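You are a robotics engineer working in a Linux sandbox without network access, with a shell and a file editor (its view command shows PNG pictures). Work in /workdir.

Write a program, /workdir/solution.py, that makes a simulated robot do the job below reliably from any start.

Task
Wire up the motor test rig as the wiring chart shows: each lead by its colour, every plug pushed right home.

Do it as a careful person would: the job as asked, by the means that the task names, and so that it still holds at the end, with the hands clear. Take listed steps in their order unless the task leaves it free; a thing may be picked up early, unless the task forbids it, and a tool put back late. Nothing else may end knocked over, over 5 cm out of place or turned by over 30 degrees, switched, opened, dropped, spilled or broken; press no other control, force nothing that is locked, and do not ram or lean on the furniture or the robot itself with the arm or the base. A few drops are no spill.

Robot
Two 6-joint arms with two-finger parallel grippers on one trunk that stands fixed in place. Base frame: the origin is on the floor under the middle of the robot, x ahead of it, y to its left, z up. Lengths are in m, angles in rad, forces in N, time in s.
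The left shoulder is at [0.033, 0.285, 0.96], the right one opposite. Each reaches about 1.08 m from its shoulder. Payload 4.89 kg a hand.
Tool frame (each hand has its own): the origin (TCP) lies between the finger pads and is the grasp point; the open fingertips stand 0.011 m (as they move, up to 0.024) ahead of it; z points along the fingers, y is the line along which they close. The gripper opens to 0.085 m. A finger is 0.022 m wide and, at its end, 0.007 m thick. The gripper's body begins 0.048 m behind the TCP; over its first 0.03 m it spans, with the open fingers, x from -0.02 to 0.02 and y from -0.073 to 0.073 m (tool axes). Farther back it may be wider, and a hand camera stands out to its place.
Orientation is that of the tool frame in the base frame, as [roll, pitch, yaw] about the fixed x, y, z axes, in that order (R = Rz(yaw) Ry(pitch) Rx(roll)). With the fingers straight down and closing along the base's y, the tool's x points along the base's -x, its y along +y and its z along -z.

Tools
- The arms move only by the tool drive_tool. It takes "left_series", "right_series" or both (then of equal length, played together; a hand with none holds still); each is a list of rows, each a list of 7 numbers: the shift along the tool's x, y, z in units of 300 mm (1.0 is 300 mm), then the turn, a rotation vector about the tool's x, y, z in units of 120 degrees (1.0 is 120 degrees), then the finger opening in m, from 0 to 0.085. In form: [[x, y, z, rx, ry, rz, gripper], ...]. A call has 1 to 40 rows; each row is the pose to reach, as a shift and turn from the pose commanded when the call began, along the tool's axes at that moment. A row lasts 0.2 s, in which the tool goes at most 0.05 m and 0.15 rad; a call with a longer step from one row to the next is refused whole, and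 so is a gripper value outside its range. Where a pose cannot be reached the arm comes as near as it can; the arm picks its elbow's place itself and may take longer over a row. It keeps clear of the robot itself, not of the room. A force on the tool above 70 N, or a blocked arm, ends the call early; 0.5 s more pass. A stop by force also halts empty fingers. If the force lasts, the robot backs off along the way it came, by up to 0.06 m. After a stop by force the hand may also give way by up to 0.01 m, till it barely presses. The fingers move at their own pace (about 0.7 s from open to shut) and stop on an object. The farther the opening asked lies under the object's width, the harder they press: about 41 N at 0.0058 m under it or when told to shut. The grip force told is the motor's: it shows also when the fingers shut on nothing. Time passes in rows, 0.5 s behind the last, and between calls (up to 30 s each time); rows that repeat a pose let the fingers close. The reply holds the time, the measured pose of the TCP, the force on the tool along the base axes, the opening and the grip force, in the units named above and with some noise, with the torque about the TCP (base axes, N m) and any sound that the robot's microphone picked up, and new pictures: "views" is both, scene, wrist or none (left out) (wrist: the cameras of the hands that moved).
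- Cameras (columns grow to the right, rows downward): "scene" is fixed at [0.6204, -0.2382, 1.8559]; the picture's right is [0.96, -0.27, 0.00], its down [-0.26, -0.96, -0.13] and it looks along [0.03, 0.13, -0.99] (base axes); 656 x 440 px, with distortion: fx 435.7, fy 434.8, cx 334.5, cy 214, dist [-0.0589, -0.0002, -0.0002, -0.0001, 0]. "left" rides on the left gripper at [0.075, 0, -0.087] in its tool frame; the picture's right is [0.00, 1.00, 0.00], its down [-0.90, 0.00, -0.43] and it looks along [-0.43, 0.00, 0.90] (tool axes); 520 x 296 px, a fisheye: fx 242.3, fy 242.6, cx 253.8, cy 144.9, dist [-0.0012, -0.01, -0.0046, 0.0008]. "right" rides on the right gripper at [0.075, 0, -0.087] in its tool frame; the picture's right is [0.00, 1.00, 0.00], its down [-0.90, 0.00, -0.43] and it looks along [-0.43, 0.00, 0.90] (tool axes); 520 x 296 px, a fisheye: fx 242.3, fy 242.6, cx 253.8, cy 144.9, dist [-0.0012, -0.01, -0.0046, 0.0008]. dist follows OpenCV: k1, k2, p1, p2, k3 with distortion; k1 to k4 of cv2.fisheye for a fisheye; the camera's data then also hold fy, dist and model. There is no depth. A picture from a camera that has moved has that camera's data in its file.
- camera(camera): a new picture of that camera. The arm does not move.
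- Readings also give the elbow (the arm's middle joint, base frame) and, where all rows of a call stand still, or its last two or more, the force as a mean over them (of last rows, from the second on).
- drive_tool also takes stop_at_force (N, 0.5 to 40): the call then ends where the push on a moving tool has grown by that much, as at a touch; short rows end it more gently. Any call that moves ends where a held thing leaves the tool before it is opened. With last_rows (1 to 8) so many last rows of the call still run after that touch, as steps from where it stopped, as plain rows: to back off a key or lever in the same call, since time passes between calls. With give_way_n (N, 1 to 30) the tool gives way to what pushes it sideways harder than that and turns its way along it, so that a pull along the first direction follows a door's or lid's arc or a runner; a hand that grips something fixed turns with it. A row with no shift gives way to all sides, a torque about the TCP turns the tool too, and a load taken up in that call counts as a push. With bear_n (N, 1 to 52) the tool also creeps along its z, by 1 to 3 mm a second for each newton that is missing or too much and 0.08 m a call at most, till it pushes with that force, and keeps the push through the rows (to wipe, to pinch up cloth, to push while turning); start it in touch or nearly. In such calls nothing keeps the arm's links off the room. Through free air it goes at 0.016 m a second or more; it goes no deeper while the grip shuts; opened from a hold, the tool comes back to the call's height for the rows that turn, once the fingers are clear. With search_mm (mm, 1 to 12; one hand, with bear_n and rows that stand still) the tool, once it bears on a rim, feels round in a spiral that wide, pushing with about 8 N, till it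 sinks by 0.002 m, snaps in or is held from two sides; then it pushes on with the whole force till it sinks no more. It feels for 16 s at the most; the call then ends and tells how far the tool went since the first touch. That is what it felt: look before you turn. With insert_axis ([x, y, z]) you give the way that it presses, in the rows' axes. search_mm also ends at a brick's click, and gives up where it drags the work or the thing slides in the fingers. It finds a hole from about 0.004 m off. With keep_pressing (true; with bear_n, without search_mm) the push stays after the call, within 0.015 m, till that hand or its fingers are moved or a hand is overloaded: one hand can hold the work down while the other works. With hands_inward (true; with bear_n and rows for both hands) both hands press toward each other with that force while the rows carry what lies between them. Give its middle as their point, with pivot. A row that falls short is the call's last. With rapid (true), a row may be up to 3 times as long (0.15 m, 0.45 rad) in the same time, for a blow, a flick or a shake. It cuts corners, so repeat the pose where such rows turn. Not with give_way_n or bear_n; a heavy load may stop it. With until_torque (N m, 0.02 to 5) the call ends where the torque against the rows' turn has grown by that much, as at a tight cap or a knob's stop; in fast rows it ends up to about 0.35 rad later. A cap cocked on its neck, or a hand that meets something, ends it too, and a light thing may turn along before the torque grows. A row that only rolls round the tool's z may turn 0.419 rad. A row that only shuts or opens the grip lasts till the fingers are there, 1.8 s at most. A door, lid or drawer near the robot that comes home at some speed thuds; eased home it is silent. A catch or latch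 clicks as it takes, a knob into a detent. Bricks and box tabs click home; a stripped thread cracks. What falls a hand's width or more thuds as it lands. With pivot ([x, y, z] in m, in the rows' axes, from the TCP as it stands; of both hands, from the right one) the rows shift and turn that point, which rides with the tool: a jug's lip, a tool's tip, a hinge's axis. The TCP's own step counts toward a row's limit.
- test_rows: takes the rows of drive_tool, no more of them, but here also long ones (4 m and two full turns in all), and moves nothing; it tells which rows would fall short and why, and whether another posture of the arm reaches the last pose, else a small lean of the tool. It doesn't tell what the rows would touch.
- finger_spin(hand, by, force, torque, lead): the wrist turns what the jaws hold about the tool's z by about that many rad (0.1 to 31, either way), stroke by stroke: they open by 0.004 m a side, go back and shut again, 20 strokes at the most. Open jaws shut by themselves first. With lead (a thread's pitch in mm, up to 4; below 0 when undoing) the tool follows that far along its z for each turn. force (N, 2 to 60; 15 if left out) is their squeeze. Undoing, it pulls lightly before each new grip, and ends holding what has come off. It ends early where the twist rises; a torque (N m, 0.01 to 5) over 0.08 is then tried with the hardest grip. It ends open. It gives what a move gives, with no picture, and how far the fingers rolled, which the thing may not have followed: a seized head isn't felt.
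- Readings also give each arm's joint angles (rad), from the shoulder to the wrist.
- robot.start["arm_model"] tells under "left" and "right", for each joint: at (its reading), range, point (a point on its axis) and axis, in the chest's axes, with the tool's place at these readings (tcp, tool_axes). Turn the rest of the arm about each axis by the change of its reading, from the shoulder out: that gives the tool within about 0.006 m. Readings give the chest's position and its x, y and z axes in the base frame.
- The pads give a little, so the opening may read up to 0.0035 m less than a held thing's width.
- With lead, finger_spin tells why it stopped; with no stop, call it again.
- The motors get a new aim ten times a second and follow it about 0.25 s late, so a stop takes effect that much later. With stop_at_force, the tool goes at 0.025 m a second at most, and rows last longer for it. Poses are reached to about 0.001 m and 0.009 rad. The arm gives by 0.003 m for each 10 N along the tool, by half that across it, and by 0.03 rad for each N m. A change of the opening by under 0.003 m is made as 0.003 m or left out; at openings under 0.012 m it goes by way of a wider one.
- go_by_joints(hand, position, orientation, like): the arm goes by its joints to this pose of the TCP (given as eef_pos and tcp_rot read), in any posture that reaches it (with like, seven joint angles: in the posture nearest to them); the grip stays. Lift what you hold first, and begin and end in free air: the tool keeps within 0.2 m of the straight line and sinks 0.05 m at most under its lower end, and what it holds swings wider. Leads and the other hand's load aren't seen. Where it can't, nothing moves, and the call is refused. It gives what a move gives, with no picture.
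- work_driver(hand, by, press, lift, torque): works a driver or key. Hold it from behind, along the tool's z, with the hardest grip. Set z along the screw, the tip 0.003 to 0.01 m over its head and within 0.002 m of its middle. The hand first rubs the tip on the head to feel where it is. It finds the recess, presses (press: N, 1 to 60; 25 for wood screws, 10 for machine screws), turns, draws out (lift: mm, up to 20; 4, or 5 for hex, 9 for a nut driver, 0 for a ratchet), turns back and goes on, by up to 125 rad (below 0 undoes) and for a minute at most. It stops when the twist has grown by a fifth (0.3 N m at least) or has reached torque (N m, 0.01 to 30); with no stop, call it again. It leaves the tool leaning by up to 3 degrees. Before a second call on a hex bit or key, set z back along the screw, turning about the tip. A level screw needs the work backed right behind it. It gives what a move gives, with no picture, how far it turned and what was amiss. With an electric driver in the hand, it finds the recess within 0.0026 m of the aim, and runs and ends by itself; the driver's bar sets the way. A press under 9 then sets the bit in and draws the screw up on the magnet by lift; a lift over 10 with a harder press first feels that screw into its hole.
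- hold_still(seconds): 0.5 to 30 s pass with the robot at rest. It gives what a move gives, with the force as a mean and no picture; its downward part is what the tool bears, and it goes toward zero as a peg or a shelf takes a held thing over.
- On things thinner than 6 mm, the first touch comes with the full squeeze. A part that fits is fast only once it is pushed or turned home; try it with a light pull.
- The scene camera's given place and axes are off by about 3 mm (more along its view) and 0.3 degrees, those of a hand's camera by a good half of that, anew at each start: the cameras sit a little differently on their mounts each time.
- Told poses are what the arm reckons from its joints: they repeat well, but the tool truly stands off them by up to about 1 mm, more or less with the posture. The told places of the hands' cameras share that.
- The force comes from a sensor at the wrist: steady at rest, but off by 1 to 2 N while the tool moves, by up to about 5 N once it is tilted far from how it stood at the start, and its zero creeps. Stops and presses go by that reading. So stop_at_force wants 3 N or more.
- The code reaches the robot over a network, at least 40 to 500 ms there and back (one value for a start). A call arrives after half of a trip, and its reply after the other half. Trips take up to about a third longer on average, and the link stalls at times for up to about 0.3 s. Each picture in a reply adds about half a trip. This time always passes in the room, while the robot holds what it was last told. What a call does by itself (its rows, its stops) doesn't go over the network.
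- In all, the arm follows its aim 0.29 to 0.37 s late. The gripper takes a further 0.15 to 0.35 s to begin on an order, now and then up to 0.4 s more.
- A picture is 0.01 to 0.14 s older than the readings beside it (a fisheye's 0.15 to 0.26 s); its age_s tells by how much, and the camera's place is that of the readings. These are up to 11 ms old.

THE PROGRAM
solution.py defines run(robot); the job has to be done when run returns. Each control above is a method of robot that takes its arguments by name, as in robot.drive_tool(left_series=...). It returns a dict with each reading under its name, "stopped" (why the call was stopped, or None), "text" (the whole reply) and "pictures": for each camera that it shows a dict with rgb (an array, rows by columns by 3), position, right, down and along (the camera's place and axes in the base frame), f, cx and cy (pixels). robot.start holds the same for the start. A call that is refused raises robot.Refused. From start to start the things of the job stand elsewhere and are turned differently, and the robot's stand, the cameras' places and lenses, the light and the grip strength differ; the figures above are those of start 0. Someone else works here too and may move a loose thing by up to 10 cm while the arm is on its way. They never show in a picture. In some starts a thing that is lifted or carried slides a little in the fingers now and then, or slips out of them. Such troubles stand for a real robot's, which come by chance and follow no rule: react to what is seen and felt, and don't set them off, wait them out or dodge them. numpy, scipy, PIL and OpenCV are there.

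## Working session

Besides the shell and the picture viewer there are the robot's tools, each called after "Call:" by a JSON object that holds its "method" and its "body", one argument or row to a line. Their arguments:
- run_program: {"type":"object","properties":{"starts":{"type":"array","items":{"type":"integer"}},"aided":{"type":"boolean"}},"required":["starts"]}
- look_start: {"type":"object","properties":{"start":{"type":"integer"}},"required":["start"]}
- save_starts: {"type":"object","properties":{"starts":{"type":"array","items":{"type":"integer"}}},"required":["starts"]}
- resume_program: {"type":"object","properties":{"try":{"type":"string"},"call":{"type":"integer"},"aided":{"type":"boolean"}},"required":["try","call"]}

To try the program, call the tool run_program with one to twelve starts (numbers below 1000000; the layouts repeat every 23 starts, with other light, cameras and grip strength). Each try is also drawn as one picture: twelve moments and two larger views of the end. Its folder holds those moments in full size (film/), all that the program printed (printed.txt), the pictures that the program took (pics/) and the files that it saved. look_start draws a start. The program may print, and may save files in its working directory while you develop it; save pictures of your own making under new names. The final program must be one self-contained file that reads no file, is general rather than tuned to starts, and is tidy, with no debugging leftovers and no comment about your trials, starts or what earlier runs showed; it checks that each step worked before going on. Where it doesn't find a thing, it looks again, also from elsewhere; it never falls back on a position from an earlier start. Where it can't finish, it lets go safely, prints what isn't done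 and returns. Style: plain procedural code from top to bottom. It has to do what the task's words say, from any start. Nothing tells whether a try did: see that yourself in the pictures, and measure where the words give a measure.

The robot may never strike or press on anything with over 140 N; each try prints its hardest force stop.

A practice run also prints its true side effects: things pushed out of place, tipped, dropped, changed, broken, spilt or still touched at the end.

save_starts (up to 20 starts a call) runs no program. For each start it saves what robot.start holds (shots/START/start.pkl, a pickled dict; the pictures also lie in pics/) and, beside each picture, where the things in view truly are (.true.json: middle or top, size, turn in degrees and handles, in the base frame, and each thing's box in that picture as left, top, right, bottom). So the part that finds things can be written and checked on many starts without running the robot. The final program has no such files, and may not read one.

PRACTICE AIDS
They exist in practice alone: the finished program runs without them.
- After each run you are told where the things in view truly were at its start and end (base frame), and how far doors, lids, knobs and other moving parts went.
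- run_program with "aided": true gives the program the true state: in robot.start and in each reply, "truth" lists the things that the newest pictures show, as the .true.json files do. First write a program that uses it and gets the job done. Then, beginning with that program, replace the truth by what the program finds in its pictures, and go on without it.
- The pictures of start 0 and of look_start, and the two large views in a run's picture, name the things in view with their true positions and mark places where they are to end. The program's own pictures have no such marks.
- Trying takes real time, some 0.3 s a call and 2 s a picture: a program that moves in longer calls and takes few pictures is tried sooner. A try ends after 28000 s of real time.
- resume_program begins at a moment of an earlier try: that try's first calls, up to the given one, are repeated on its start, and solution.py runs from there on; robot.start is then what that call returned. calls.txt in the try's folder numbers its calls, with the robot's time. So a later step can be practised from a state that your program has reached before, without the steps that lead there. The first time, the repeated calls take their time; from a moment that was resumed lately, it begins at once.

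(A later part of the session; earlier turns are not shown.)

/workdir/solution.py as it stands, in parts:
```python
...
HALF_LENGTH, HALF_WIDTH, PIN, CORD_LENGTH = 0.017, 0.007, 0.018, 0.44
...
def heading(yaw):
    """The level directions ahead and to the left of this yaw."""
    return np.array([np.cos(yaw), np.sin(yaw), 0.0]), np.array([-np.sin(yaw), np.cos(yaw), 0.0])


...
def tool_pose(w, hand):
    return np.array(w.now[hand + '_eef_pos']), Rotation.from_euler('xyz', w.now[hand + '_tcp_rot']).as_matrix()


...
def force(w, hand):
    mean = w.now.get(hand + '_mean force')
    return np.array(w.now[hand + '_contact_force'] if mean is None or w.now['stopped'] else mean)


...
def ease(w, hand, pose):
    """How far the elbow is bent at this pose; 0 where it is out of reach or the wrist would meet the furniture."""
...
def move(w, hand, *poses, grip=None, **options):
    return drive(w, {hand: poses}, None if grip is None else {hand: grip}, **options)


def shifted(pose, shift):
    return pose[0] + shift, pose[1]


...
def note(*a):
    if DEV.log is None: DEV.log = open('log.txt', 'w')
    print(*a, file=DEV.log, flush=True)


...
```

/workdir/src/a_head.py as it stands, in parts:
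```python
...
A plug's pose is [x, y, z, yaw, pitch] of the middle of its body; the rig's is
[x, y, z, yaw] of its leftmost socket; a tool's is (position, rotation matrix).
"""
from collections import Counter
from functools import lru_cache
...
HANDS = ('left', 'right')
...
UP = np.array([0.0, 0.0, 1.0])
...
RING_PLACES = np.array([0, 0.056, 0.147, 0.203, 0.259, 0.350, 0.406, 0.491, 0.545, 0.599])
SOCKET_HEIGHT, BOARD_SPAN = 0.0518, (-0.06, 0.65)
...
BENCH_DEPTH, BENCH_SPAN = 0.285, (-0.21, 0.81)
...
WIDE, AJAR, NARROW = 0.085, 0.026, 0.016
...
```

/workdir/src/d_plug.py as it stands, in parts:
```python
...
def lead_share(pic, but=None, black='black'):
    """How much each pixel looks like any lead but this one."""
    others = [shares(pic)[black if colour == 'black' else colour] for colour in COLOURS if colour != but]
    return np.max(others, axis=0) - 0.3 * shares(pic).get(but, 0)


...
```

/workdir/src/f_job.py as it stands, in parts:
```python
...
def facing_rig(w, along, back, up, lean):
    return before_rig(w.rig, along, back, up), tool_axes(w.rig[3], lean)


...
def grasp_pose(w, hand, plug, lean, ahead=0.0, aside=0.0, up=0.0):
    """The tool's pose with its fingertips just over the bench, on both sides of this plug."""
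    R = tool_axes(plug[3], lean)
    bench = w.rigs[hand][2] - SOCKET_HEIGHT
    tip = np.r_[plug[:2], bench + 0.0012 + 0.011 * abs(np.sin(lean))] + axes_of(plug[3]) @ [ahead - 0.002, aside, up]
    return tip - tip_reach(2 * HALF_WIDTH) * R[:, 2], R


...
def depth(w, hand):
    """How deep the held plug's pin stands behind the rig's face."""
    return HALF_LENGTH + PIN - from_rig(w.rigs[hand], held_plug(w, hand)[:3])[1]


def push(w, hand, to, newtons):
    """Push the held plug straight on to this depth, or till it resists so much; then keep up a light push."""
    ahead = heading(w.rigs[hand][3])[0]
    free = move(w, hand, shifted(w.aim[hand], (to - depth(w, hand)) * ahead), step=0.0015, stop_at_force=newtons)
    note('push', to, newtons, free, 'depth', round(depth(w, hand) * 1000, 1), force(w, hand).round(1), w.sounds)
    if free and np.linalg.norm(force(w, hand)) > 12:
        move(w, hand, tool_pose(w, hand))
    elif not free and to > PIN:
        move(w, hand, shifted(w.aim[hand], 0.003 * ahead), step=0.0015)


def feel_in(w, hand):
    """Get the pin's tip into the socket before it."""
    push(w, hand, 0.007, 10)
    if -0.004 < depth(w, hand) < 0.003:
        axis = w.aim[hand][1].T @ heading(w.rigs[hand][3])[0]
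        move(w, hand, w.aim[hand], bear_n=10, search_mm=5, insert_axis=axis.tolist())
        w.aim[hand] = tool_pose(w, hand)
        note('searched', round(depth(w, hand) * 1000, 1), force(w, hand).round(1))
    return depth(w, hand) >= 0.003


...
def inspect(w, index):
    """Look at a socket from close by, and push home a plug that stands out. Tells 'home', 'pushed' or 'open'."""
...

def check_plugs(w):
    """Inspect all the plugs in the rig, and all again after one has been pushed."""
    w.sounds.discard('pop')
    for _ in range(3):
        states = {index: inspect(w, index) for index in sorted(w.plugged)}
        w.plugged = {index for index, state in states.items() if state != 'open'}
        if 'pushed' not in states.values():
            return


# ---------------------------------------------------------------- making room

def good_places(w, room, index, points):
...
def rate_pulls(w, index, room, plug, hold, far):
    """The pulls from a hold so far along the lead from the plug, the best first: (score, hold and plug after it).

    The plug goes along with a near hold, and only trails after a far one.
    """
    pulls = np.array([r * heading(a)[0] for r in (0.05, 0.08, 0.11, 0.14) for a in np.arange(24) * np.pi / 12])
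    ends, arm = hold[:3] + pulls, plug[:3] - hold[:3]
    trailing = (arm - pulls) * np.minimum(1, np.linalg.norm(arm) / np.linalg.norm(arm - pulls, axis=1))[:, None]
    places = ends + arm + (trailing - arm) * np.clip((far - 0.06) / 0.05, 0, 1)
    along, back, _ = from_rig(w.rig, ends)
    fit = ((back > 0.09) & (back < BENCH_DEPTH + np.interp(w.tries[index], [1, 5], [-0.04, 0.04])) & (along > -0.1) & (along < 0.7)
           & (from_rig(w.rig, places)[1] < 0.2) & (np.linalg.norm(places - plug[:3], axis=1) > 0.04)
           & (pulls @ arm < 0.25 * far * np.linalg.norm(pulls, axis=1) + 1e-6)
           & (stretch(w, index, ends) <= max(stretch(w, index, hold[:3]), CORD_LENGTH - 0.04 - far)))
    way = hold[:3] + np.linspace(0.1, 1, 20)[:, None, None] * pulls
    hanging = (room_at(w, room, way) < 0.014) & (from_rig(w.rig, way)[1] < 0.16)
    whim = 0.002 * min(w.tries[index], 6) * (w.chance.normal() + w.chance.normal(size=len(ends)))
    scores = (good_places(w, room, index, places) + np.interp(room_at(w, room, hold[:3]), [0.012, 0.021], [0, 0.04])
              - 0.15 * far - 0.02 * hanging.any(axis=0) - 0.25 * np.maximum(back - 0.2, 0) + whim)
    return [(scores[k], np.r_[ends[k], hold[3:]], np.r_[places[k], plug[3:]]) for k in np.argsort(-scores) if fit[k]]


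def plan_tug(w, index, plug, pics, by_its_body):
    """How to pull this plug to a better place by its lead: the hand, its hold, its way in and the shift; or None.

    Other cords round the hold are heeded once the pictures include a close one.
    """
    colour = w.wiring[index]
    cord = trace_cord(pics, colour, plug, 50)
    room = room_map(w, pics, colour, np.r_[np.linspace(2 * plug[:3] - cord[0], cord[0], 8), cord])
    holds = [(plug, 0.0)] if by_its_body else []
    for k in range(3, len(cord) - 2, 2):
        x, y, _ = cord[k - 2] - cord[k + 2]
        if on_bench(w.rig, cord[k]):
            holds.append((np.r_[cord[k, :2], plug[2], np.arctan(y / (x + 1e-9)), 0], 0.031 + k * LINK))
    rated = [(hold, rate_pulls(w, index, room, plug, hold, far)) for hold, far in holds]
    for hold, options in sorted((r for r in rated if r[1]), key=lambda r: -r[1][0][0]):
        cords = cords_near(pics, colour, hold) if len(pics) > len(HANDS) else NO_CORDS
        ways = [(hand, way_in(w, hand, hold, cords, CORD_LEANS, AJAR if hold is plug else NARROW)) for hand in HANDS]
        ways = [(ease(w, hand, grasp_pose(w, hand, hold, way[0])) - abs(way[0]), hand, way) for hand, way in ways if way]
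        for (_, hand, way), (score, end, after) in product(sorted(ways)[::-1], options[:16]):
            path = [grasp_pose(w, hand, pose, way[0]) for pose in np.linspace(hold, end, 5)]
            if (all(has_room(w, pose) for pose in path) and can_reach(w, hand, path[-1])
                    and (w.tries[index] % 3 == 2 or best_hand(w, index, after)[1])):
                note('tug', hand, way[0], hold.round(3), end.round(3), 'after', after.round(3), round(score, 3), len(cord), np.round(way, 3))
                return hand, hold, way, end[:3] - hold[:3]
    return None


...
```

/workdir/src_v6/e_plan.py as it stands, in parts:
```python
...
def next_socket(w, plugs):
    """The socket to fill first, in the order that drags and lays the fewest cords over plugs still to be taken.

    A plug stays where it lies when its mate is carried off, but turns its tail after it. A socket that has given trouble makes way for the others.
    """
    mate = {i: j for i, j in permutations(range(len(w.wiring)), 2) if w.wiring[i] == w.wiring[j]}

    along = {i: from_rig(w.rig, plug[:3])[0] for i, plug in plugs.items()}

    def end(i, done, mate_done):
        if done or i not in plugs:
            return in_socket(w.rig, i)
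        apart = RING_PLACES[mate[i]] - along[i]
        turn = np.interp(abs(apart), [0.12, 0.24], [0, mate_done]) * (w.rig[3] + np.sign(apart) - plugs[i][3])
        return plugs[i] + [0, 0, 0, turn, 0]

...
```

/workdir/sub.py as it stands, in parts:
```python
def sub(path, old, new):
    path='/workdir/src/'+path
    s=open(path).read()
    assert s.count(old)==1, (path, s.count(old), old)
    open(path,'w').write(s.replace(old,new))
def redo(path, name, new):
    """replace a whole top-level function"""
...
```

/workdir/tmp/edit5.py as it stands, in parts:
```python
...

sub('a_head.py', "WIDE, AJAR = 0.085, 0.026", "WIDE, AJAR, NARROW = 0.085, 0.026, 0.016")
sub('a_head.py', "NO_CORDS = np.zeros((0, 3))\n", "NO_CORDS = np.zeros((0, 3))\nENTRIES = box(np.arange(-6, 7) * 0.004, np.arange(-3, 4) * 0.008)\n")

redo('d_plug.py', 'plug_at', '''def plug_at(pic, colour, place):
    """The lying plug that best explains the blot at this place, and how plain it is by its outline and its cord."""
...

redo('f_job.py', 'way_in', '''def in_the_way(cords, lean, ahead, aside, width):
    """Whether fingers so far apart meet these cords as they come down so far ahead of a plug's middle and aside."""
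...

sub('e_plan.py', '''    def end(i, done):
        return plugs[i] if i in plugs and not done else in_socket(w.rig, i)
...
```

```bash
cd /workdir && awk '/^ROUND 11 /,/^ROUND 12 /' runs/019_start162/log.txt | cut -c1-200 | tail -24; awk '/^ROUND 4 /,/^ROUND 5 /' runs/019_start180/log.txt | cut -c1-200 | head -12;  awk '/^ROUND 8 /,/^ROUND 9 /' runs/019_start183/log.txt | cut -c1-200 | tail -16
```

```text
short 0.0
      c234 t486.7 r [ 0.766 -0.033  0.766] e[ 0.5  0.3 -0.7] r[ 3. -1.  2.] F[ 0.  1. -0.] w0.0260 
  p068 down r yellow [ 0.773 -0.041  0.747 -0.63   0.002] ov 0.90 err [-2.2 -0.4 -0.1 -2.1 -5.9]
off [ 0.0028 -0.0024  0.    ] 0
      c236 t489.2 r [ 0.766 -0.033  0.767] e[ 0.5  0.4 -0.3] r[ 2. -3.  2.] F[0. 1. 0.] w0.0139 
free 0 0.061
take held [0.25, 0.45, 0.1, 0.6]
      c237 t499.4 r [ 0.804 -0.102  0.811] e[ 0.5  0.7 -0.7] r[ 3. -2. -2.] F[ 0.  1. -0.] w0.0139 
      c238 t500.9 r [ 0.804 -0.103  0.812] e[-0.1 -0.9  0.4] r[-2. -5.  4.] F[ 0.  1. -1.] w0.0139 
      c239 t502.4 r [ 0.804 -0.101  0.812] e[0.3 0.9 0.1] r[-6.  3.  2.] F[ 1.  1. -0.] w0.0139 
  p069 front r yellow [ 0.819 -0.101  0.792 -0.008 -0.007] ov 0.93 err [ 2.3 -0.4  0.4 -0.4 -5.4] held-err [-2.6 -0.5  0.5  0.2 -5.2]
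      c241 t505.9 r [ 0.814 -0.101  0.811] e[-3.6  1.  -0.6] r[-6.  8.  2.] F[-1.  1. -0.] w0.0139 stopped in row 11 (right hand): the force on the tool changed by as much as was asked; the
push 0.007 10 False depth 3.0 [-1.2  1.2 -0.5] {'snap'}
      c242 t508.5 r [ 0.814 -0.101  0.811] e[-27.1   0.3  -0.2] r[ 5. 14. -6.] F[-1.  1. -0.] w0.0139 stopped in row 10 (right hand): the force on the tool changed by as much as was asked; the
push 0.0306 34 False depth 3.2 [-0.9  1.3 -0.3] set()
      c243 t510.5 r [ 0.815 -0.101  0.811] e[-2.8 -0.4  0.3] r[ 2. -5.  8.] F[-11.  -1.   2.] w0.0139 
      c244 t514.8 r [ 0.783 -0.102  0.84 ] e[ 0.5 -0.5 -0.1] r[  3. -14.   9.] F[ 1.  1. -1.] w0.0139 
      c245 t521.2 r [ 0.683 -0.024  0.839] e[ 0.  -1.  -1.3] r[  5. -13.   3.] F[ 1.  1. -0.] w0.0139 
      c246 t523.0 r [ 0.684 -0.023  0.788] e[ 0.6 -0.9 -0.9] r[  5. -13.   3.] F[ 1.  1. -0.] w0.0139 
      c247 t525.7 r [ 0.684 -0.023  0.768] e[ 0.8 -0.8 -1.2] r[  5. -13.   3.] F[ 1.  1. -0.] w0.0139 
      c248 t527.8 r [ 0.684 -0.023  0.768] e[ 0.8 -0.9 -1.2] r[  5. -13.   3.] F[ 1.  1. -0.] w0.0260 
      c249 t529.7 r [ 0.683 -0.024  0.859] e[-0.4 -1.3 -1. ] r[  5. -13.   3.] F[ 0.  1. -1.] w0.0260 
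      c250 t533.0 l [0.661 0.246 0.979] e[ 0.6 -0.7 -1.1] r[-2. -1. -0.] F[0. 1. 1.] w0.0853 r [ 0.662 -0.354  0.978] e[ 0.2 -1.4 -2.3] r[  0. -13.   9.] F[ 0.  1. -0.] w0.0853 
ROUND 12 missing set() tries {9: 1, 8: 1, 2: 1, 5: 4, 1: 1, 3: 1, 0: 2, 7: 1}
ROUND 4 missing set() tries {9: 1, 8: 1, 3: 1, 0: 1}
socket 4 green [ 0.821 -0.226  0.748  0.547  0.   ]
      c85 t150.7 r [ 0.81  -0.232  0.869] e[-0.4  0.4  0.5] r[ 2.  3. -1.] F[-1. -1.  0.] w0.0256 l [0.53  0.317 1.07 ] e[ 0.2 -0.1 -0.4] r[-0.  2. -2.] F[-0.  1. -1.] w0.0851 
  p035 high r green [ 0.822 -0.227  0.747  0.55   0.001] ov 0.95 err [-1.3  0.7  0.5  0.5  0. ]
way [0.45, 0.0, 0.0, 0.0] 0
      c87 t152.8 r [ 0.811 -0.233  0.789] e[-0.4  0.1  0.5] r[ 2.  3. -4.] F[-1. -1.  1.] w0.0256 
      c88 t155.2 r [ 0.811 -0.233  0.769] e[-0.5 -0.1  0.4] r[ 2.  3. -4.] F[-1. -1.  1.] w0.0256 
short 0.0
  p036 down r green [ 0.822 -0.226  0.748  0.544  0.002] ov 0.95 err [-0.6  1.   0.8  0.2  0.1]
off [ 0.0007  0.0002 -0.    ] 0
      c90 t157.1 r [ 0.811 -0.233  0.769] e[-0.5 -0.1  0.4] r[2. 3. 5.] F[-1. -1.  1.] w0.0141 
free 0 0.009
take held [0.25, 0.45, 0.1, 0.6]
      c166 t325.4 l [0.807 0.141 0.811] e[-0.  -0.5 -0.6] r[-3.  2.  0.] F[ 1.  1. -1.] w0.0140 
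  p058 front l red [ 0.816  0.14   0.791  0.003 -0.009] ov 0.93 err [-0.3 -0.5 -0.   0.2 -0.5] held-err [-1.2 -0.3  0.3  0.  -0.1]
      c168 t328.7 l [0.82  0.141 0.811] e[-5.3 -0.3 -0.3] r[-3.  2.  0.] F[ 2.  2. -2.] w0.0140 stopped in row 13 (left hand): the force on the tool changed by as much as was asked; the 
push 0.007 10 False depth 1.7 [ 1.6  1.7 -1.5] {'snap'}
      c169 t333.7 l [0.832 0.141 0.813] e[12.1  0.3  1.5] r[ 9. 28.  2.] F[ 0.  1. -1.] w0.0140 stopped in row 3 (left hand): it sank and bears again, or is held from two sides; the comm
searched 13.3 [ 0.2  1.3 -0.6]
      TEXT ['heard: snap'] 'snap'
      c170 t337.2 l [0.84  0.141 0.812] e[-9.1  0.1 -1.1] r[ 1. 28.  0.] F[-28.   4.   2.] w0.0140 
push 0.0306 34 True depth 20.9 [-28.4   4.1   1.9] {'snap'}
      c171 t338.5 l [0.84  0.142 0.812] e[0.  0.1 0. ] r[-0.  1. -2.] F[-1.  1. -1.] w0.0140 
      c172 t340.2 l [0.84  0.142 0.812] e[0.  0.1 0. ] r[-0.  1. -2.] F[ 1.  1. -1.] w0.0259 
      c173 t341.9 l [0.84  0.142 0.872] e[0.1 0.2 0.1] r[ 0. -2. -2.] F[ 1.  2. -1.] w0.0259 
  p059 gap -0.0007692173383058269 l red [0.845 0.141 0.792 0.    0.   ] ov 0.00 err [-0.1 -0.7 -0.1  0.   0. ]
      c175 t344.5 l [0.732 0.098 1.011] e[0.3 0.2 0.1] r[-4.  1.  3.] F[1. 1. 0.] w0.0848 r [ 0.73  -0.301  1.011] e[-1.1  1.3  0.4] r[-2. -4. -1.] F[-0.  1.  0.] w0.0853 
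ROUND 9 missing set() tries {3: 1, 4: 1, 9: 1, 8: 1, 5: 1, 2: 1, 0: 1, 1: 2}
```

```bash
cd /workdir && cat runs/01[1259]_*/log.txt | grep "^push 0.007" | awk '{k=$4" "int($6+100)-100; c[k]++} END{for(k in c) print k, c[k]}' | sort -k1,1 -k2,2n | tr '\n' ';'; echo; cat runs/01[59]_*/log.txt | grep "^push 0.0306" | awk '{k=$4" "int($6); c[k]++} END{for(k in c) print k, c[k]}' | sort -k1,1 -k2,2n | tr '\n' ';'; echo; python3 odd.py 019_start162 019_start166 019_start175 019_start161 | sed 's/| short 0.0 //g; s/\[ c[0-9]* t[^|]*|//g' | cut -c1-520
```

```text
False 0 1;False 1 3;False 2 3;False 3 3;False 4 2;True 4 5;True 5 144;True 6 307;True 7 10;
False 3 1;False 5 1;False 6 1;False 15 1;False 16 1;False 17 3;False 18 18;False 19 64;False 20 19;True 19 1;True 20 39;True 21 49;True 22 38;True 23 6;
== 019_start162 15 rounds 'blue', 'blue', 'black', 'green'): 140})
ROUND 3 | socket 5 yellow [0.8 0.044 0.747 0.989 0. ] | p029 high r yellow [0.801 0.042 0.749 0.974 0.004] ov 0.89 err [-2.2 -0.5 2.5 -0.2 -2.8] | way [0.45, 0.0, 0.0, 1.0] 804 |  short 0.0074 | take blocked [0.45, 0.6] | tug right 0.0 [ 0.77 -0.014 0.747 1.395 0. ] [ 0.75 -0.092 0.747 1.395 0. ] after [ 0.779 -0.033 0.747 0.989 0 | tug right 0.0 [ 0.77 -0.013 0.747 1.489 0. ] [ 0.75 -0.09 0.747 1.489 0. ] after [ 0.779 -0.033 0.747 0.989 0. |  cord 0.0019
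ROUND 5 | socket 5 yellow [0.781 0.015 0.747 0.922 0. ] | p039 high r yellow [0.782 0.015 0.748 0.908 0.001] ov 0.95 err [-1.5 0.4 0.5 -1. 0. ] | way [0.25, 0.0, 0.0, 1.0] 921 |  short 0.0086 | take blocked [0.25, 0.45, 0.1, 0.6] | tug right 0.0 [ 0.749 -0.052 0.747 1.515 0. ] [ 0.749 -0.132 0.747 1.515 0. ] after [ 0.775 -0.064 0.747 0.922 | tug right 0.0 [ 0.753 -0.033 0.747 1.422 0. ] [ 0.732 -0.11 0.747 1.422 0. ] after [ 0.76 -0.063 0.747 0.922 0 |  cord 0.0028
ROUND 7 | socket 0 yellow [0.773 0.129 0.747 1.134 0. ] | take blocked [] | tug left 0.0 [0.687 0.046 0.747 0.634 0. ] [ 0.674 -0.002 0.747 0.634 0. ] after [0.746 0.093 0.747 1.134 0. ] | tug left 0.25 [0.757 0.087 0.747 0.975 0. ] [0.732 0.043 0.747 0.975 0. ] after [0.748 0.086 0.747 1.134 0. ]  |  cord 0.0028
ROUND 9 | socket 5 yellow [ 0.824 -0.035 0.747 -0.336 0. ] | take blocked [] | tug right 0.0 [ 0.721 -0.016 0.747 -0.398 0. ] [ 0.626 0.039 0.747 -0.398 0. ] after [ 0.724 0.004 0.747 -0.33 | tug right 0.0 [ 0.722 -0.012 0.747 -0.367 0. ] [ 0.674 0.001 0.747 -0.367 0. ] after [ 0.775 -0.023 0.747 -0.3 |  cord 0.0015
== 019_start166 13 rounds 'blue', 'blue', 'black', 'green'): 204})
ROUND 3 | socket 3 black [ 0.807 -0.092 0.748 1.035 0. ] | take blocked [] | tug right 0.0 [ 0.67 -0.161 0.748 1.066 0. ] [ 0.634 -0.296 0.748 1.066 0. ] after [ 0.733 -0.179 0.748 1.035  | tug right 0.0 [ 0.67 -0.161 0.748 1.066 0. ] [ 0.634 -0.296 0.748 1.066 0. ] after [ 0.733 -0.179 0.748 1.035  |  cord 0.0032
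ROUND 6 | socket 3 black [ 0.747 -0.059 0.748 -1.546 0. ] | p044 high l black [ 0.749 -0.056 0.748 -1.576 -0.001] ov 0.82 err [-2.3 -0.5 -0. -0.3 -3. ] | way [0.25, 0.004, 0.0, 1.0] 290 |  take blocked [0.25, 0.45, 0.1, 0.6] | tug right 0.0 [ 0.703 -0.019 0.748 0.704 0. ] [ 0.663 -0.089 0.748 0.704 0. ] after [ 0.715 -0.086 0.748 -1.54 | tug right 0.0 [ 0.7 -0.027 0.748 0.798 0. ] [ 0.671 -0.133 0.748 0.798 0. ] after [ 0.712 -0.099 0.748 -1.546  |  cord 0.0032
ROUND 10 | socket 6 blue [ 0.813 -0.429 0.748 0.276 0. ] | take blocked [] | tug right 0.45 [ 0.759 -0.442 0.748 -0.13 0. ] [ 0.66 -0.343 0.748 -0.13 0. ] after [ 0.714 -0.33 0.748 0.276  | tug right 0.6 [ 0.759 -0.441 0.748 -0.099 0. ] [ 0.66 -0.342 0.748 -0.099 0. ] after [ 0.714 -0.33 0.748 0.276 |  cord 0.0024
== 019_start175 13 rounds 'blue', 'blue', 'black', 'green'): 147})
ROUND 7 | socket 1 red [0.803 0.277 0.747 0.717 0. ] | take blocked [] | tug left 0.25 [0.768 0.247 0.747 0.53 0. ] [0.69 0.169 0.747 0.53 0. ] after [0.725 0.199 0.747 0.717 0. ] 0.0 | tug left 0.25 [0.768 0.247 0.747 0.498 0. ] [0.69 0.169 0.747 0.498 0. ] after [0.725 0.199 0.747 0.717 0. ] 0 |  cord 0.0028
ROUND 8 | socket 6 blue [ 0.76 -0.46 0.747 0.662 0. ] | p056 high r blue [ 0.761 -0.46 0.746 0.676 -0. ] ov 0.96 err [-0.4 0.1 -0.5 0.7 -0. ] | way None 2 | take blocked [0.1] | tug right -0.25 [ 0.724 -0.488 0.747 0.474 0. ] [ 0.654 -0.367 0.747 0.474 0. ] after [ 0.69 -0.338 0.747 0.66 | tug right -0.25 [ 0.724 -0.488 0.747 0.443 0. ] [ 0.654 -0.367 0.747 0.443 0. ] after [ 0.69 -0.338 0.747 0.66 |  cord 0.0028
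ROUND 11 | socket 7 blue [ 0.801 -0.497 0.747 -1.028 0. ] | take blocked [] | tug right 0.45 [ 0.769 -0.451 0.747 -0.685 0. ] [ 0.67 -0.352 0.747 -0.685 0. ] after [ 0.702 -0.398 0.747 -1. | tug right 0.25 [ 0.762 -0.445 0.747 -0.591 0. ] [ 0.663 -0.346 0.747 -0.591 0. ] after [ 0.702 -0.398 0.747 -1 |  cord 0.0028
== 019_start161 12 rounds 'blue', 'blue', 'black', 'green'): 157})
ROUND 2 | socket 3 black [ 0.797 -0.179 0.747 0.642 0. ] | take blocked [] | tug right 0.0 [ 0.653 -0.314 0.747 -1.187 0. ] [ 0.653 -0.454 0.747 -1.187 0. ] after [ 0.745 -0.279 0.747 0.6 | tug right 0.0 [ 0.652 -0.313 0.747 -1.156 0. ] [ 0.652 -0.453 0.747 -1.156 0. ] after [ 0.745 -0.279 0.747 0.6 |  cord 0.0026
ROUND 9 missing {6} | socket 7 blue [ 0.716 -0.485 0.747 -0.65 0. ] | p062 high r blue [ 0.718 -0.481 0.748 -0.601 -0.001] ov 0.78 err [-0.1 -1. 0.6 -2.4 -0. ] | way [0.25, 0.0, 0.0, 1.0] 1159 |  short 0.012 | take blocked [0.25, 0.45, 0.1, 0.6] | tug right 0.0 [ 0.679 -0.458 0.747 -0.743 0. ] [ 0.679 -0.408 0.747 -0.743 0. ] after [ 0.716 -0.435 0.747 -0. | tug right 0.0 [ 0.68 -0.458 0.747 -0.743 0. ] [ 0.68 -0.408 0.747 -0.743 0. ] after [ 0.716 -0.435 0.747 -0.65 |  cord 0.0026
```

```bash
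cd /workdir && python3 - <<'E'
import re,glob,numpy as np
D=[];M=[]
for d in sorted(glob.glob('runs/01[1259]_*')):
    t=open(d+'/log.txt').read()
    for r in re.split(r'^(?=ROUND)',t,flags=re.M)[1:]:
        m=re.search(r'front .*held-err \[(.*?)\]',r); dn=re.search(r' down .*ov (\S+) err \[(.*?)\]',r)
        if m and dn and float(dn[1])>0.7:
            x=np.array(m[1].split(),float)-np.array(dn[2].split(),float); D.append(x)
            if abs(x[0])>1.8 or abs(x[2])>2.2 or abs(x[4])>4.5: print(d[5:],re.search(r'socket \d \w+',r)[0],x.round(1))
        s=re.search(r'socket \d \w+ \[(.*?)\]',r); h=re.search(r' high \w \w+ \[(.*?)\] ov (\S+)',r)
        if s and h:
            e=np.linalg.norm(np.array(s[1].split(),float)[:2]-np.array(h[1].split(),float)[:2])
            if e>0.008 or float(h[2])<0.55: print('MISS',d[5:],s[0],round(e,3),h[2])
print(len(D),np.std(D,axis=0).round(2))
E
grep -h "TEXT" runs/01[1259]_*/log.txt | sed 's/^ *//' | sort | uniq -c | sort -rn | head; grep -ho "stopped in row [0-9]* ([a-z ]*): .\{0,50\}" runs/01[1259]_*/log.txt | sed 's/stopped in row [0-9]* ([a-z ]*): //' | cut -c1-40 | sort | uniq -c
```

```text
MISS 012_start122 socket 8 black [ 0.76  -0.104  0.747 -0.215  0.   ] 0.009 0.78
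MISS 012_start123 socket 3 black [ 0.881  0.413  0.747 -1.418  0.   ] 0.029 0.00
MISS 012_start123 socket 8 black [ 0.764 -0.106  0.747 -1.151  0.   ] 0.003 0.48
012_start135 socket 3 black [ 1.5 -0.1 -0.9  3.6  6.7]
015_start156 socket 4 green [-0.5  1.2 -0.4 -0.5  7.3]
015_start158 socket 3 black [ 0.6  0.  -0.2  3.4  5. ]
015_start159 socket 9 green [ 0.4  0.2 -1.2  0.   5.9]
019_start173 socket 4 green [ 0.3  0.3 -0.8 -0.2  5.2]
019_start180 socket 2 red [ 2.3  1.   2.5 -4.3  2.1]
422 [0.52 0.58 0.4  0.66 0.93]
    474 TEXT ['heard: snap'] 'snap'
      1 TEXT ['left hand out of reach, approached as far as the arm can: row 3 (row 3: joint 3 at its end (1 is at the shoulder); short by 0.038 m and 0.0 rad)'] None
      1 TEXT ['heard: pop'] 'pop'
      7 it sank and bears again, or is held from
    461 the force on the tool changed by as much
```

```bash
cd /workdir && grep -l "out of reach" runs/01[1259]_*/log.txt; python3 - <<'E'
from sub import sub, redo
redo('f_job.py','push','''
def push(w, hand, to, newtons):
    """Push the held plug straight on to this depth, or till it resists so much. Tells whether it went all the way."""
    ahead = heading(w.rigs[hand][3])[0]
    free = move(w, hand, shifted(w.aim[hand], (to - depth(w, hand)) * ahead), step=0.0015, stop_at_force=newtons)
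    note('push', to, newtons, free, 'depth', round(depth(w, hand) * 1000, 1), force(w, hand).round(1), w.sounds)
    if free and np.linalg.norm(force(w, hand)) > 12:
        move(w, hand, tool_pose(w, hand))
    elif not free and to > PIN:
        # The hand gives way after a stop, and takes the plug back with it.
        move(w, hand, shifted(w.aim[hand], 0.003 * ahead), step=0.0015)
    return free
''')
sub('f_job.py','''    push(w, hand, 0.007, 10)
    if -0.004 < depth(w, hand) < 0.003:
''','''    if not push(w, hand, 0.007, 10) and abs(depth(w, hand)) < 0.004:
''')
redo('f_job.py','check_plugs','''
def check_plugs(w):
    """Inspect all the plugs in the rig; after one has been pushed, the others again."""
    w.sounds.discard('pop')
    pushed = set()
    for _ in range(3):
        states = {index: inspect(w, index) for index in sorted(w.plugged - pushed)}
        w.plugged -= {index for index, state in states.items() if state == 'open'}
        pushed = {index for index, state in states.items() if state == 'pushed'}
        if not pushed:
            return
''')
sub('e_plan.py','''    A plug stays where it lies when its mate is carried off, but turns its tail after it. A socket that has given trouble makes way for the others.
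    """
    mate = {i: j for i, j in permutations(range(len(w.wiring)), 2) if w.wiring[i] == w.wiring[j]}

''','''    A plug stays where it lies when its mate is carried off, but turns its tail after it.
    A socket that has given trouble makes way for the others.
    """
    mate = {i: j for i, j in permutations(range(len(w.wiring)), 2) if w.wiring[i] == w.wiring[j]}
''')
E
cat > build.sh <<'E'
#!/bin/bash
cd /workdir
if [ "$1" = final ]; then cat src/[a-y]_*.py | grep -Ev '^\s*(note|report)\(' | sed -e :a -e '/^\n*$/{$d;N;ba' -e '}' > solution.py; else cat src/[a-z]_*.py > solution.py; fi
python3 -m py_compile solution.py
E
./build.sh final; awk 'length>120{print FILENAME": "FNR": "length": "$0}' solution.py; python3 -m pyflakes solution.py 2>&1 | head; grep -n "note\|report" solution.py
```

```text
runs/011_start95/log.txt
solution.py: 630: 122:     evidence = [np.maximum(image, np.minimum(0.6 * lead_share(pic, colour, 'jet'), 0.4)) for pic, image in zip(pics, own)]
solution.py: 713: 121:     plugs = [(np.abs(along - RING_PLACES[i]) < 0.011) & (back < 0.052) & (up < SOCKET_HEIGHT + 0.011) for i in w.plugged]
solution.py: 843: 123:         drive(w, {hand: [raised(w, hand, 0.2), facing_rig(w, along, back, up, 0.9)] for hand, along in zip(HANDS, alongs)})
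solution.py: 914: 122:     """Bring the fingers, so far apart, down on both sides of a plug or cord of this height. Tells whether they got there.
solution.py: 1147: 125:     poses = [shifted(grasp_pose(w, hand, np.r_[place, rig[3], 0], lean), 0.002 * UP) for place in places[np.argsort(-score)]]
solution.py: 1163: 131:     fit = ((back > 0.09) & (back < BENCH_DEPTH + np.interp(w.tries[index], [1, 5], [-0.04, 0.04])) & (along > -0.1) & (along < 0.7)
solution.py: 1192: 121:         ways = [(ease(w, hand, grasp_pose(w, hand, hold, way[0])) - abs(way[0]), hand, way) for hand, way in ways if way]
solution.py: 1321: 128:                         held=None, sounds=set(), views={}, chance=np.random.default_rng(0), grip={hand: WIDE for hand in HANDS},
python3.13: No module named pyflakes
1068:    The view of the plug at home is noted: from the same place, the least slide shows later.
```

```bash
cd /workdir && python3 - <<'E'
from sub import sub, redo
sub('d_plug.py',"""    evidence = [np.maximum(image, np.minimum(0.6 * lead_share(pic, colour, 'jet'), 0.4)) for pic, image in zip(pics, own)]
""","""    covered = [np.minimum(0.6 * lead_share(pic, colour, 'jet'), 0.4) for pic in pics]
    evidence = np.maximum(own, covered)
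""")
sub('d_plug.py',"""    plugs = [(np.abs(along - RING_PLACES[i]) < 0.011) & (back < 0.052) & (up < SOCKET_HEIGHT + 0.011) for i in w.plugged]
""","""    plugs = [(np.abs(along - RING_PLACES[index]) < 0.011) & (back < 0.052) & (up < SOCKET_HEIGHT + 0.011)
             for index in w.plugged]
""")
sub('f_job.py',"""facing_rig(w, along, back, up, 0.9)] for hand, along in zip(HANDS, alongs)})""","""facing_rig(w, along, back, up, 0.9)]
                  for hand, along in zip(HANDS, alongs)})""")
sub('f_job.py',"""    \"\"\"Bring the fingers, so far apart, down on both sides of a plug or cord of this height. Tells whether they got there.
""","""    \"\"\"Bring the fingers, so far apart, down on both sides of a plug or cord so high. Tells whether they got there.
""")
sub('f_job.py',"""    poses = [shifted(grasp_pose(w, hand, np.r_[place, rig[3], 0], lean), 0.002 * UP) for place in places[np.argsort(-score)]]
""","""    poses = [grasp_pose(w, hand, np.r_[place, rig[3], 0], lean, up=0.002) for place in places[np.argsort(-score)]]
""")
sub('f_job.py',"""    fit = ((back > 0.09) & (back < BENCH_DEPTH + np.interp(w.tries[index], [1, 5], [-0.04, 0.04])) & (along > -0.1) & (along < 0.7)
""","""    farthest = BENCH_DEPTH + np.interp(w.tries[index], [1, 5], [-0.04, 0.04])
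    fit = ((back > 0.09) & (back < farthest) & (along > -0.1) & (along < 0.7)
""")
sub('f_job.py',"""    The plug goes along with a near hold, and only trails after a far one.
""","""    The plug goes along with a near hold, and only trails after a far one.
    The more tries have failed, the bolder and more varied are the pulls.
""")
sub('f_job.py',"""        ways = [(ease(w, hand, grasp_pose(w, hand, hold, way[0])) - abs(way[0]), hand, way) for hand, way in ways if way]
""","""        ways = [(ease(w, hand, grasp_pose(w, hand, hold, way[0])) - abs(way[0]), hand, way)
                for hand, way in ways if way]
""")
sub('f_job.py',"""                        held=None, sounds=set(), views={}, chance=np.random.default_rng(0), grip={hand: WIDE for hand in HANDS},
                        mount={hand: np.zeros(3) for hand in HANDS})""","""                        held=None, sounds=set(), views={}, chance=np.random.default_rng(0),
                        grip={hand: WIDE for hand in HANDS}, mount={hand: np.zeros(3) for hand in HANDS})""")
sub('f_job.py',"for (_, hand, way), (score, end, after) in","for (_, hand, way), (_, end, after) in")
sub('f_job.py',"after.round(3), round(score, 3), len(cord)","after.round(3), len(cord)")
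sub('a_head.py',"""[x, y, z, yaw] of its leftmost socket; a tool's is (position, rotation matrix).
""","""[x, y, z, yaw] of its leftmost socket; a tool's is (position, rotation matrix).
`w` holds the robot, its last readings and all that has been found or done so far.
""")
E
./build.sh final; awk 'length>120{print FILENAME": "FNR": "length": "$0}' solution.py; python3 - <<'E'
import ast,re
s=open('/workdir/solution.py').read(); t=ast.parse(s)
names=[n.name for n in t.body if isinstance(n,ast.FunctionDef)]+[x.id for n in t.body if isinstance(n,ast.Assign) for tg in n.targets for x in ast.walk(tg) if isinstance(x,ast.Name)]+[a.asname or a.name for n in t.body if isinstance(n,(ast.Import,ast.ImportFrom)) for a in n.names]
print([n for n in names if len(re.findall(r'\b'+n+r'\b',s))<2])
for f in t.body:
    if isinstance(f,ast.FunctionDef):
        st={x.id for x in ast.walk(f) if isinstance(x,ast.Name) and isinstance(x.ctx,ast.Store)}|{a.arg for a in f.args.args}
        ld={x.id for x in ast.walk(f) if isinstance(x,ast.Name) and isinstance(x.ctx,ast.Load)}
        if st-ld-{'_'}: print(f.name,st-ld)
print(len(s.split('\n')))
E
tail -c 200 solution.py | cat -A | tail -3; rm -rf src_v7; cp -r src src_v7; cp solution.py tmp/final_v7.py
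```

```text
['run']
1343
        print(f'Not done: socket {index + 1} from the left lacks its {w.wiring[index]} plug.')$
    if not open_sockets(w):$
        print('All ten plugs are home.')$
```

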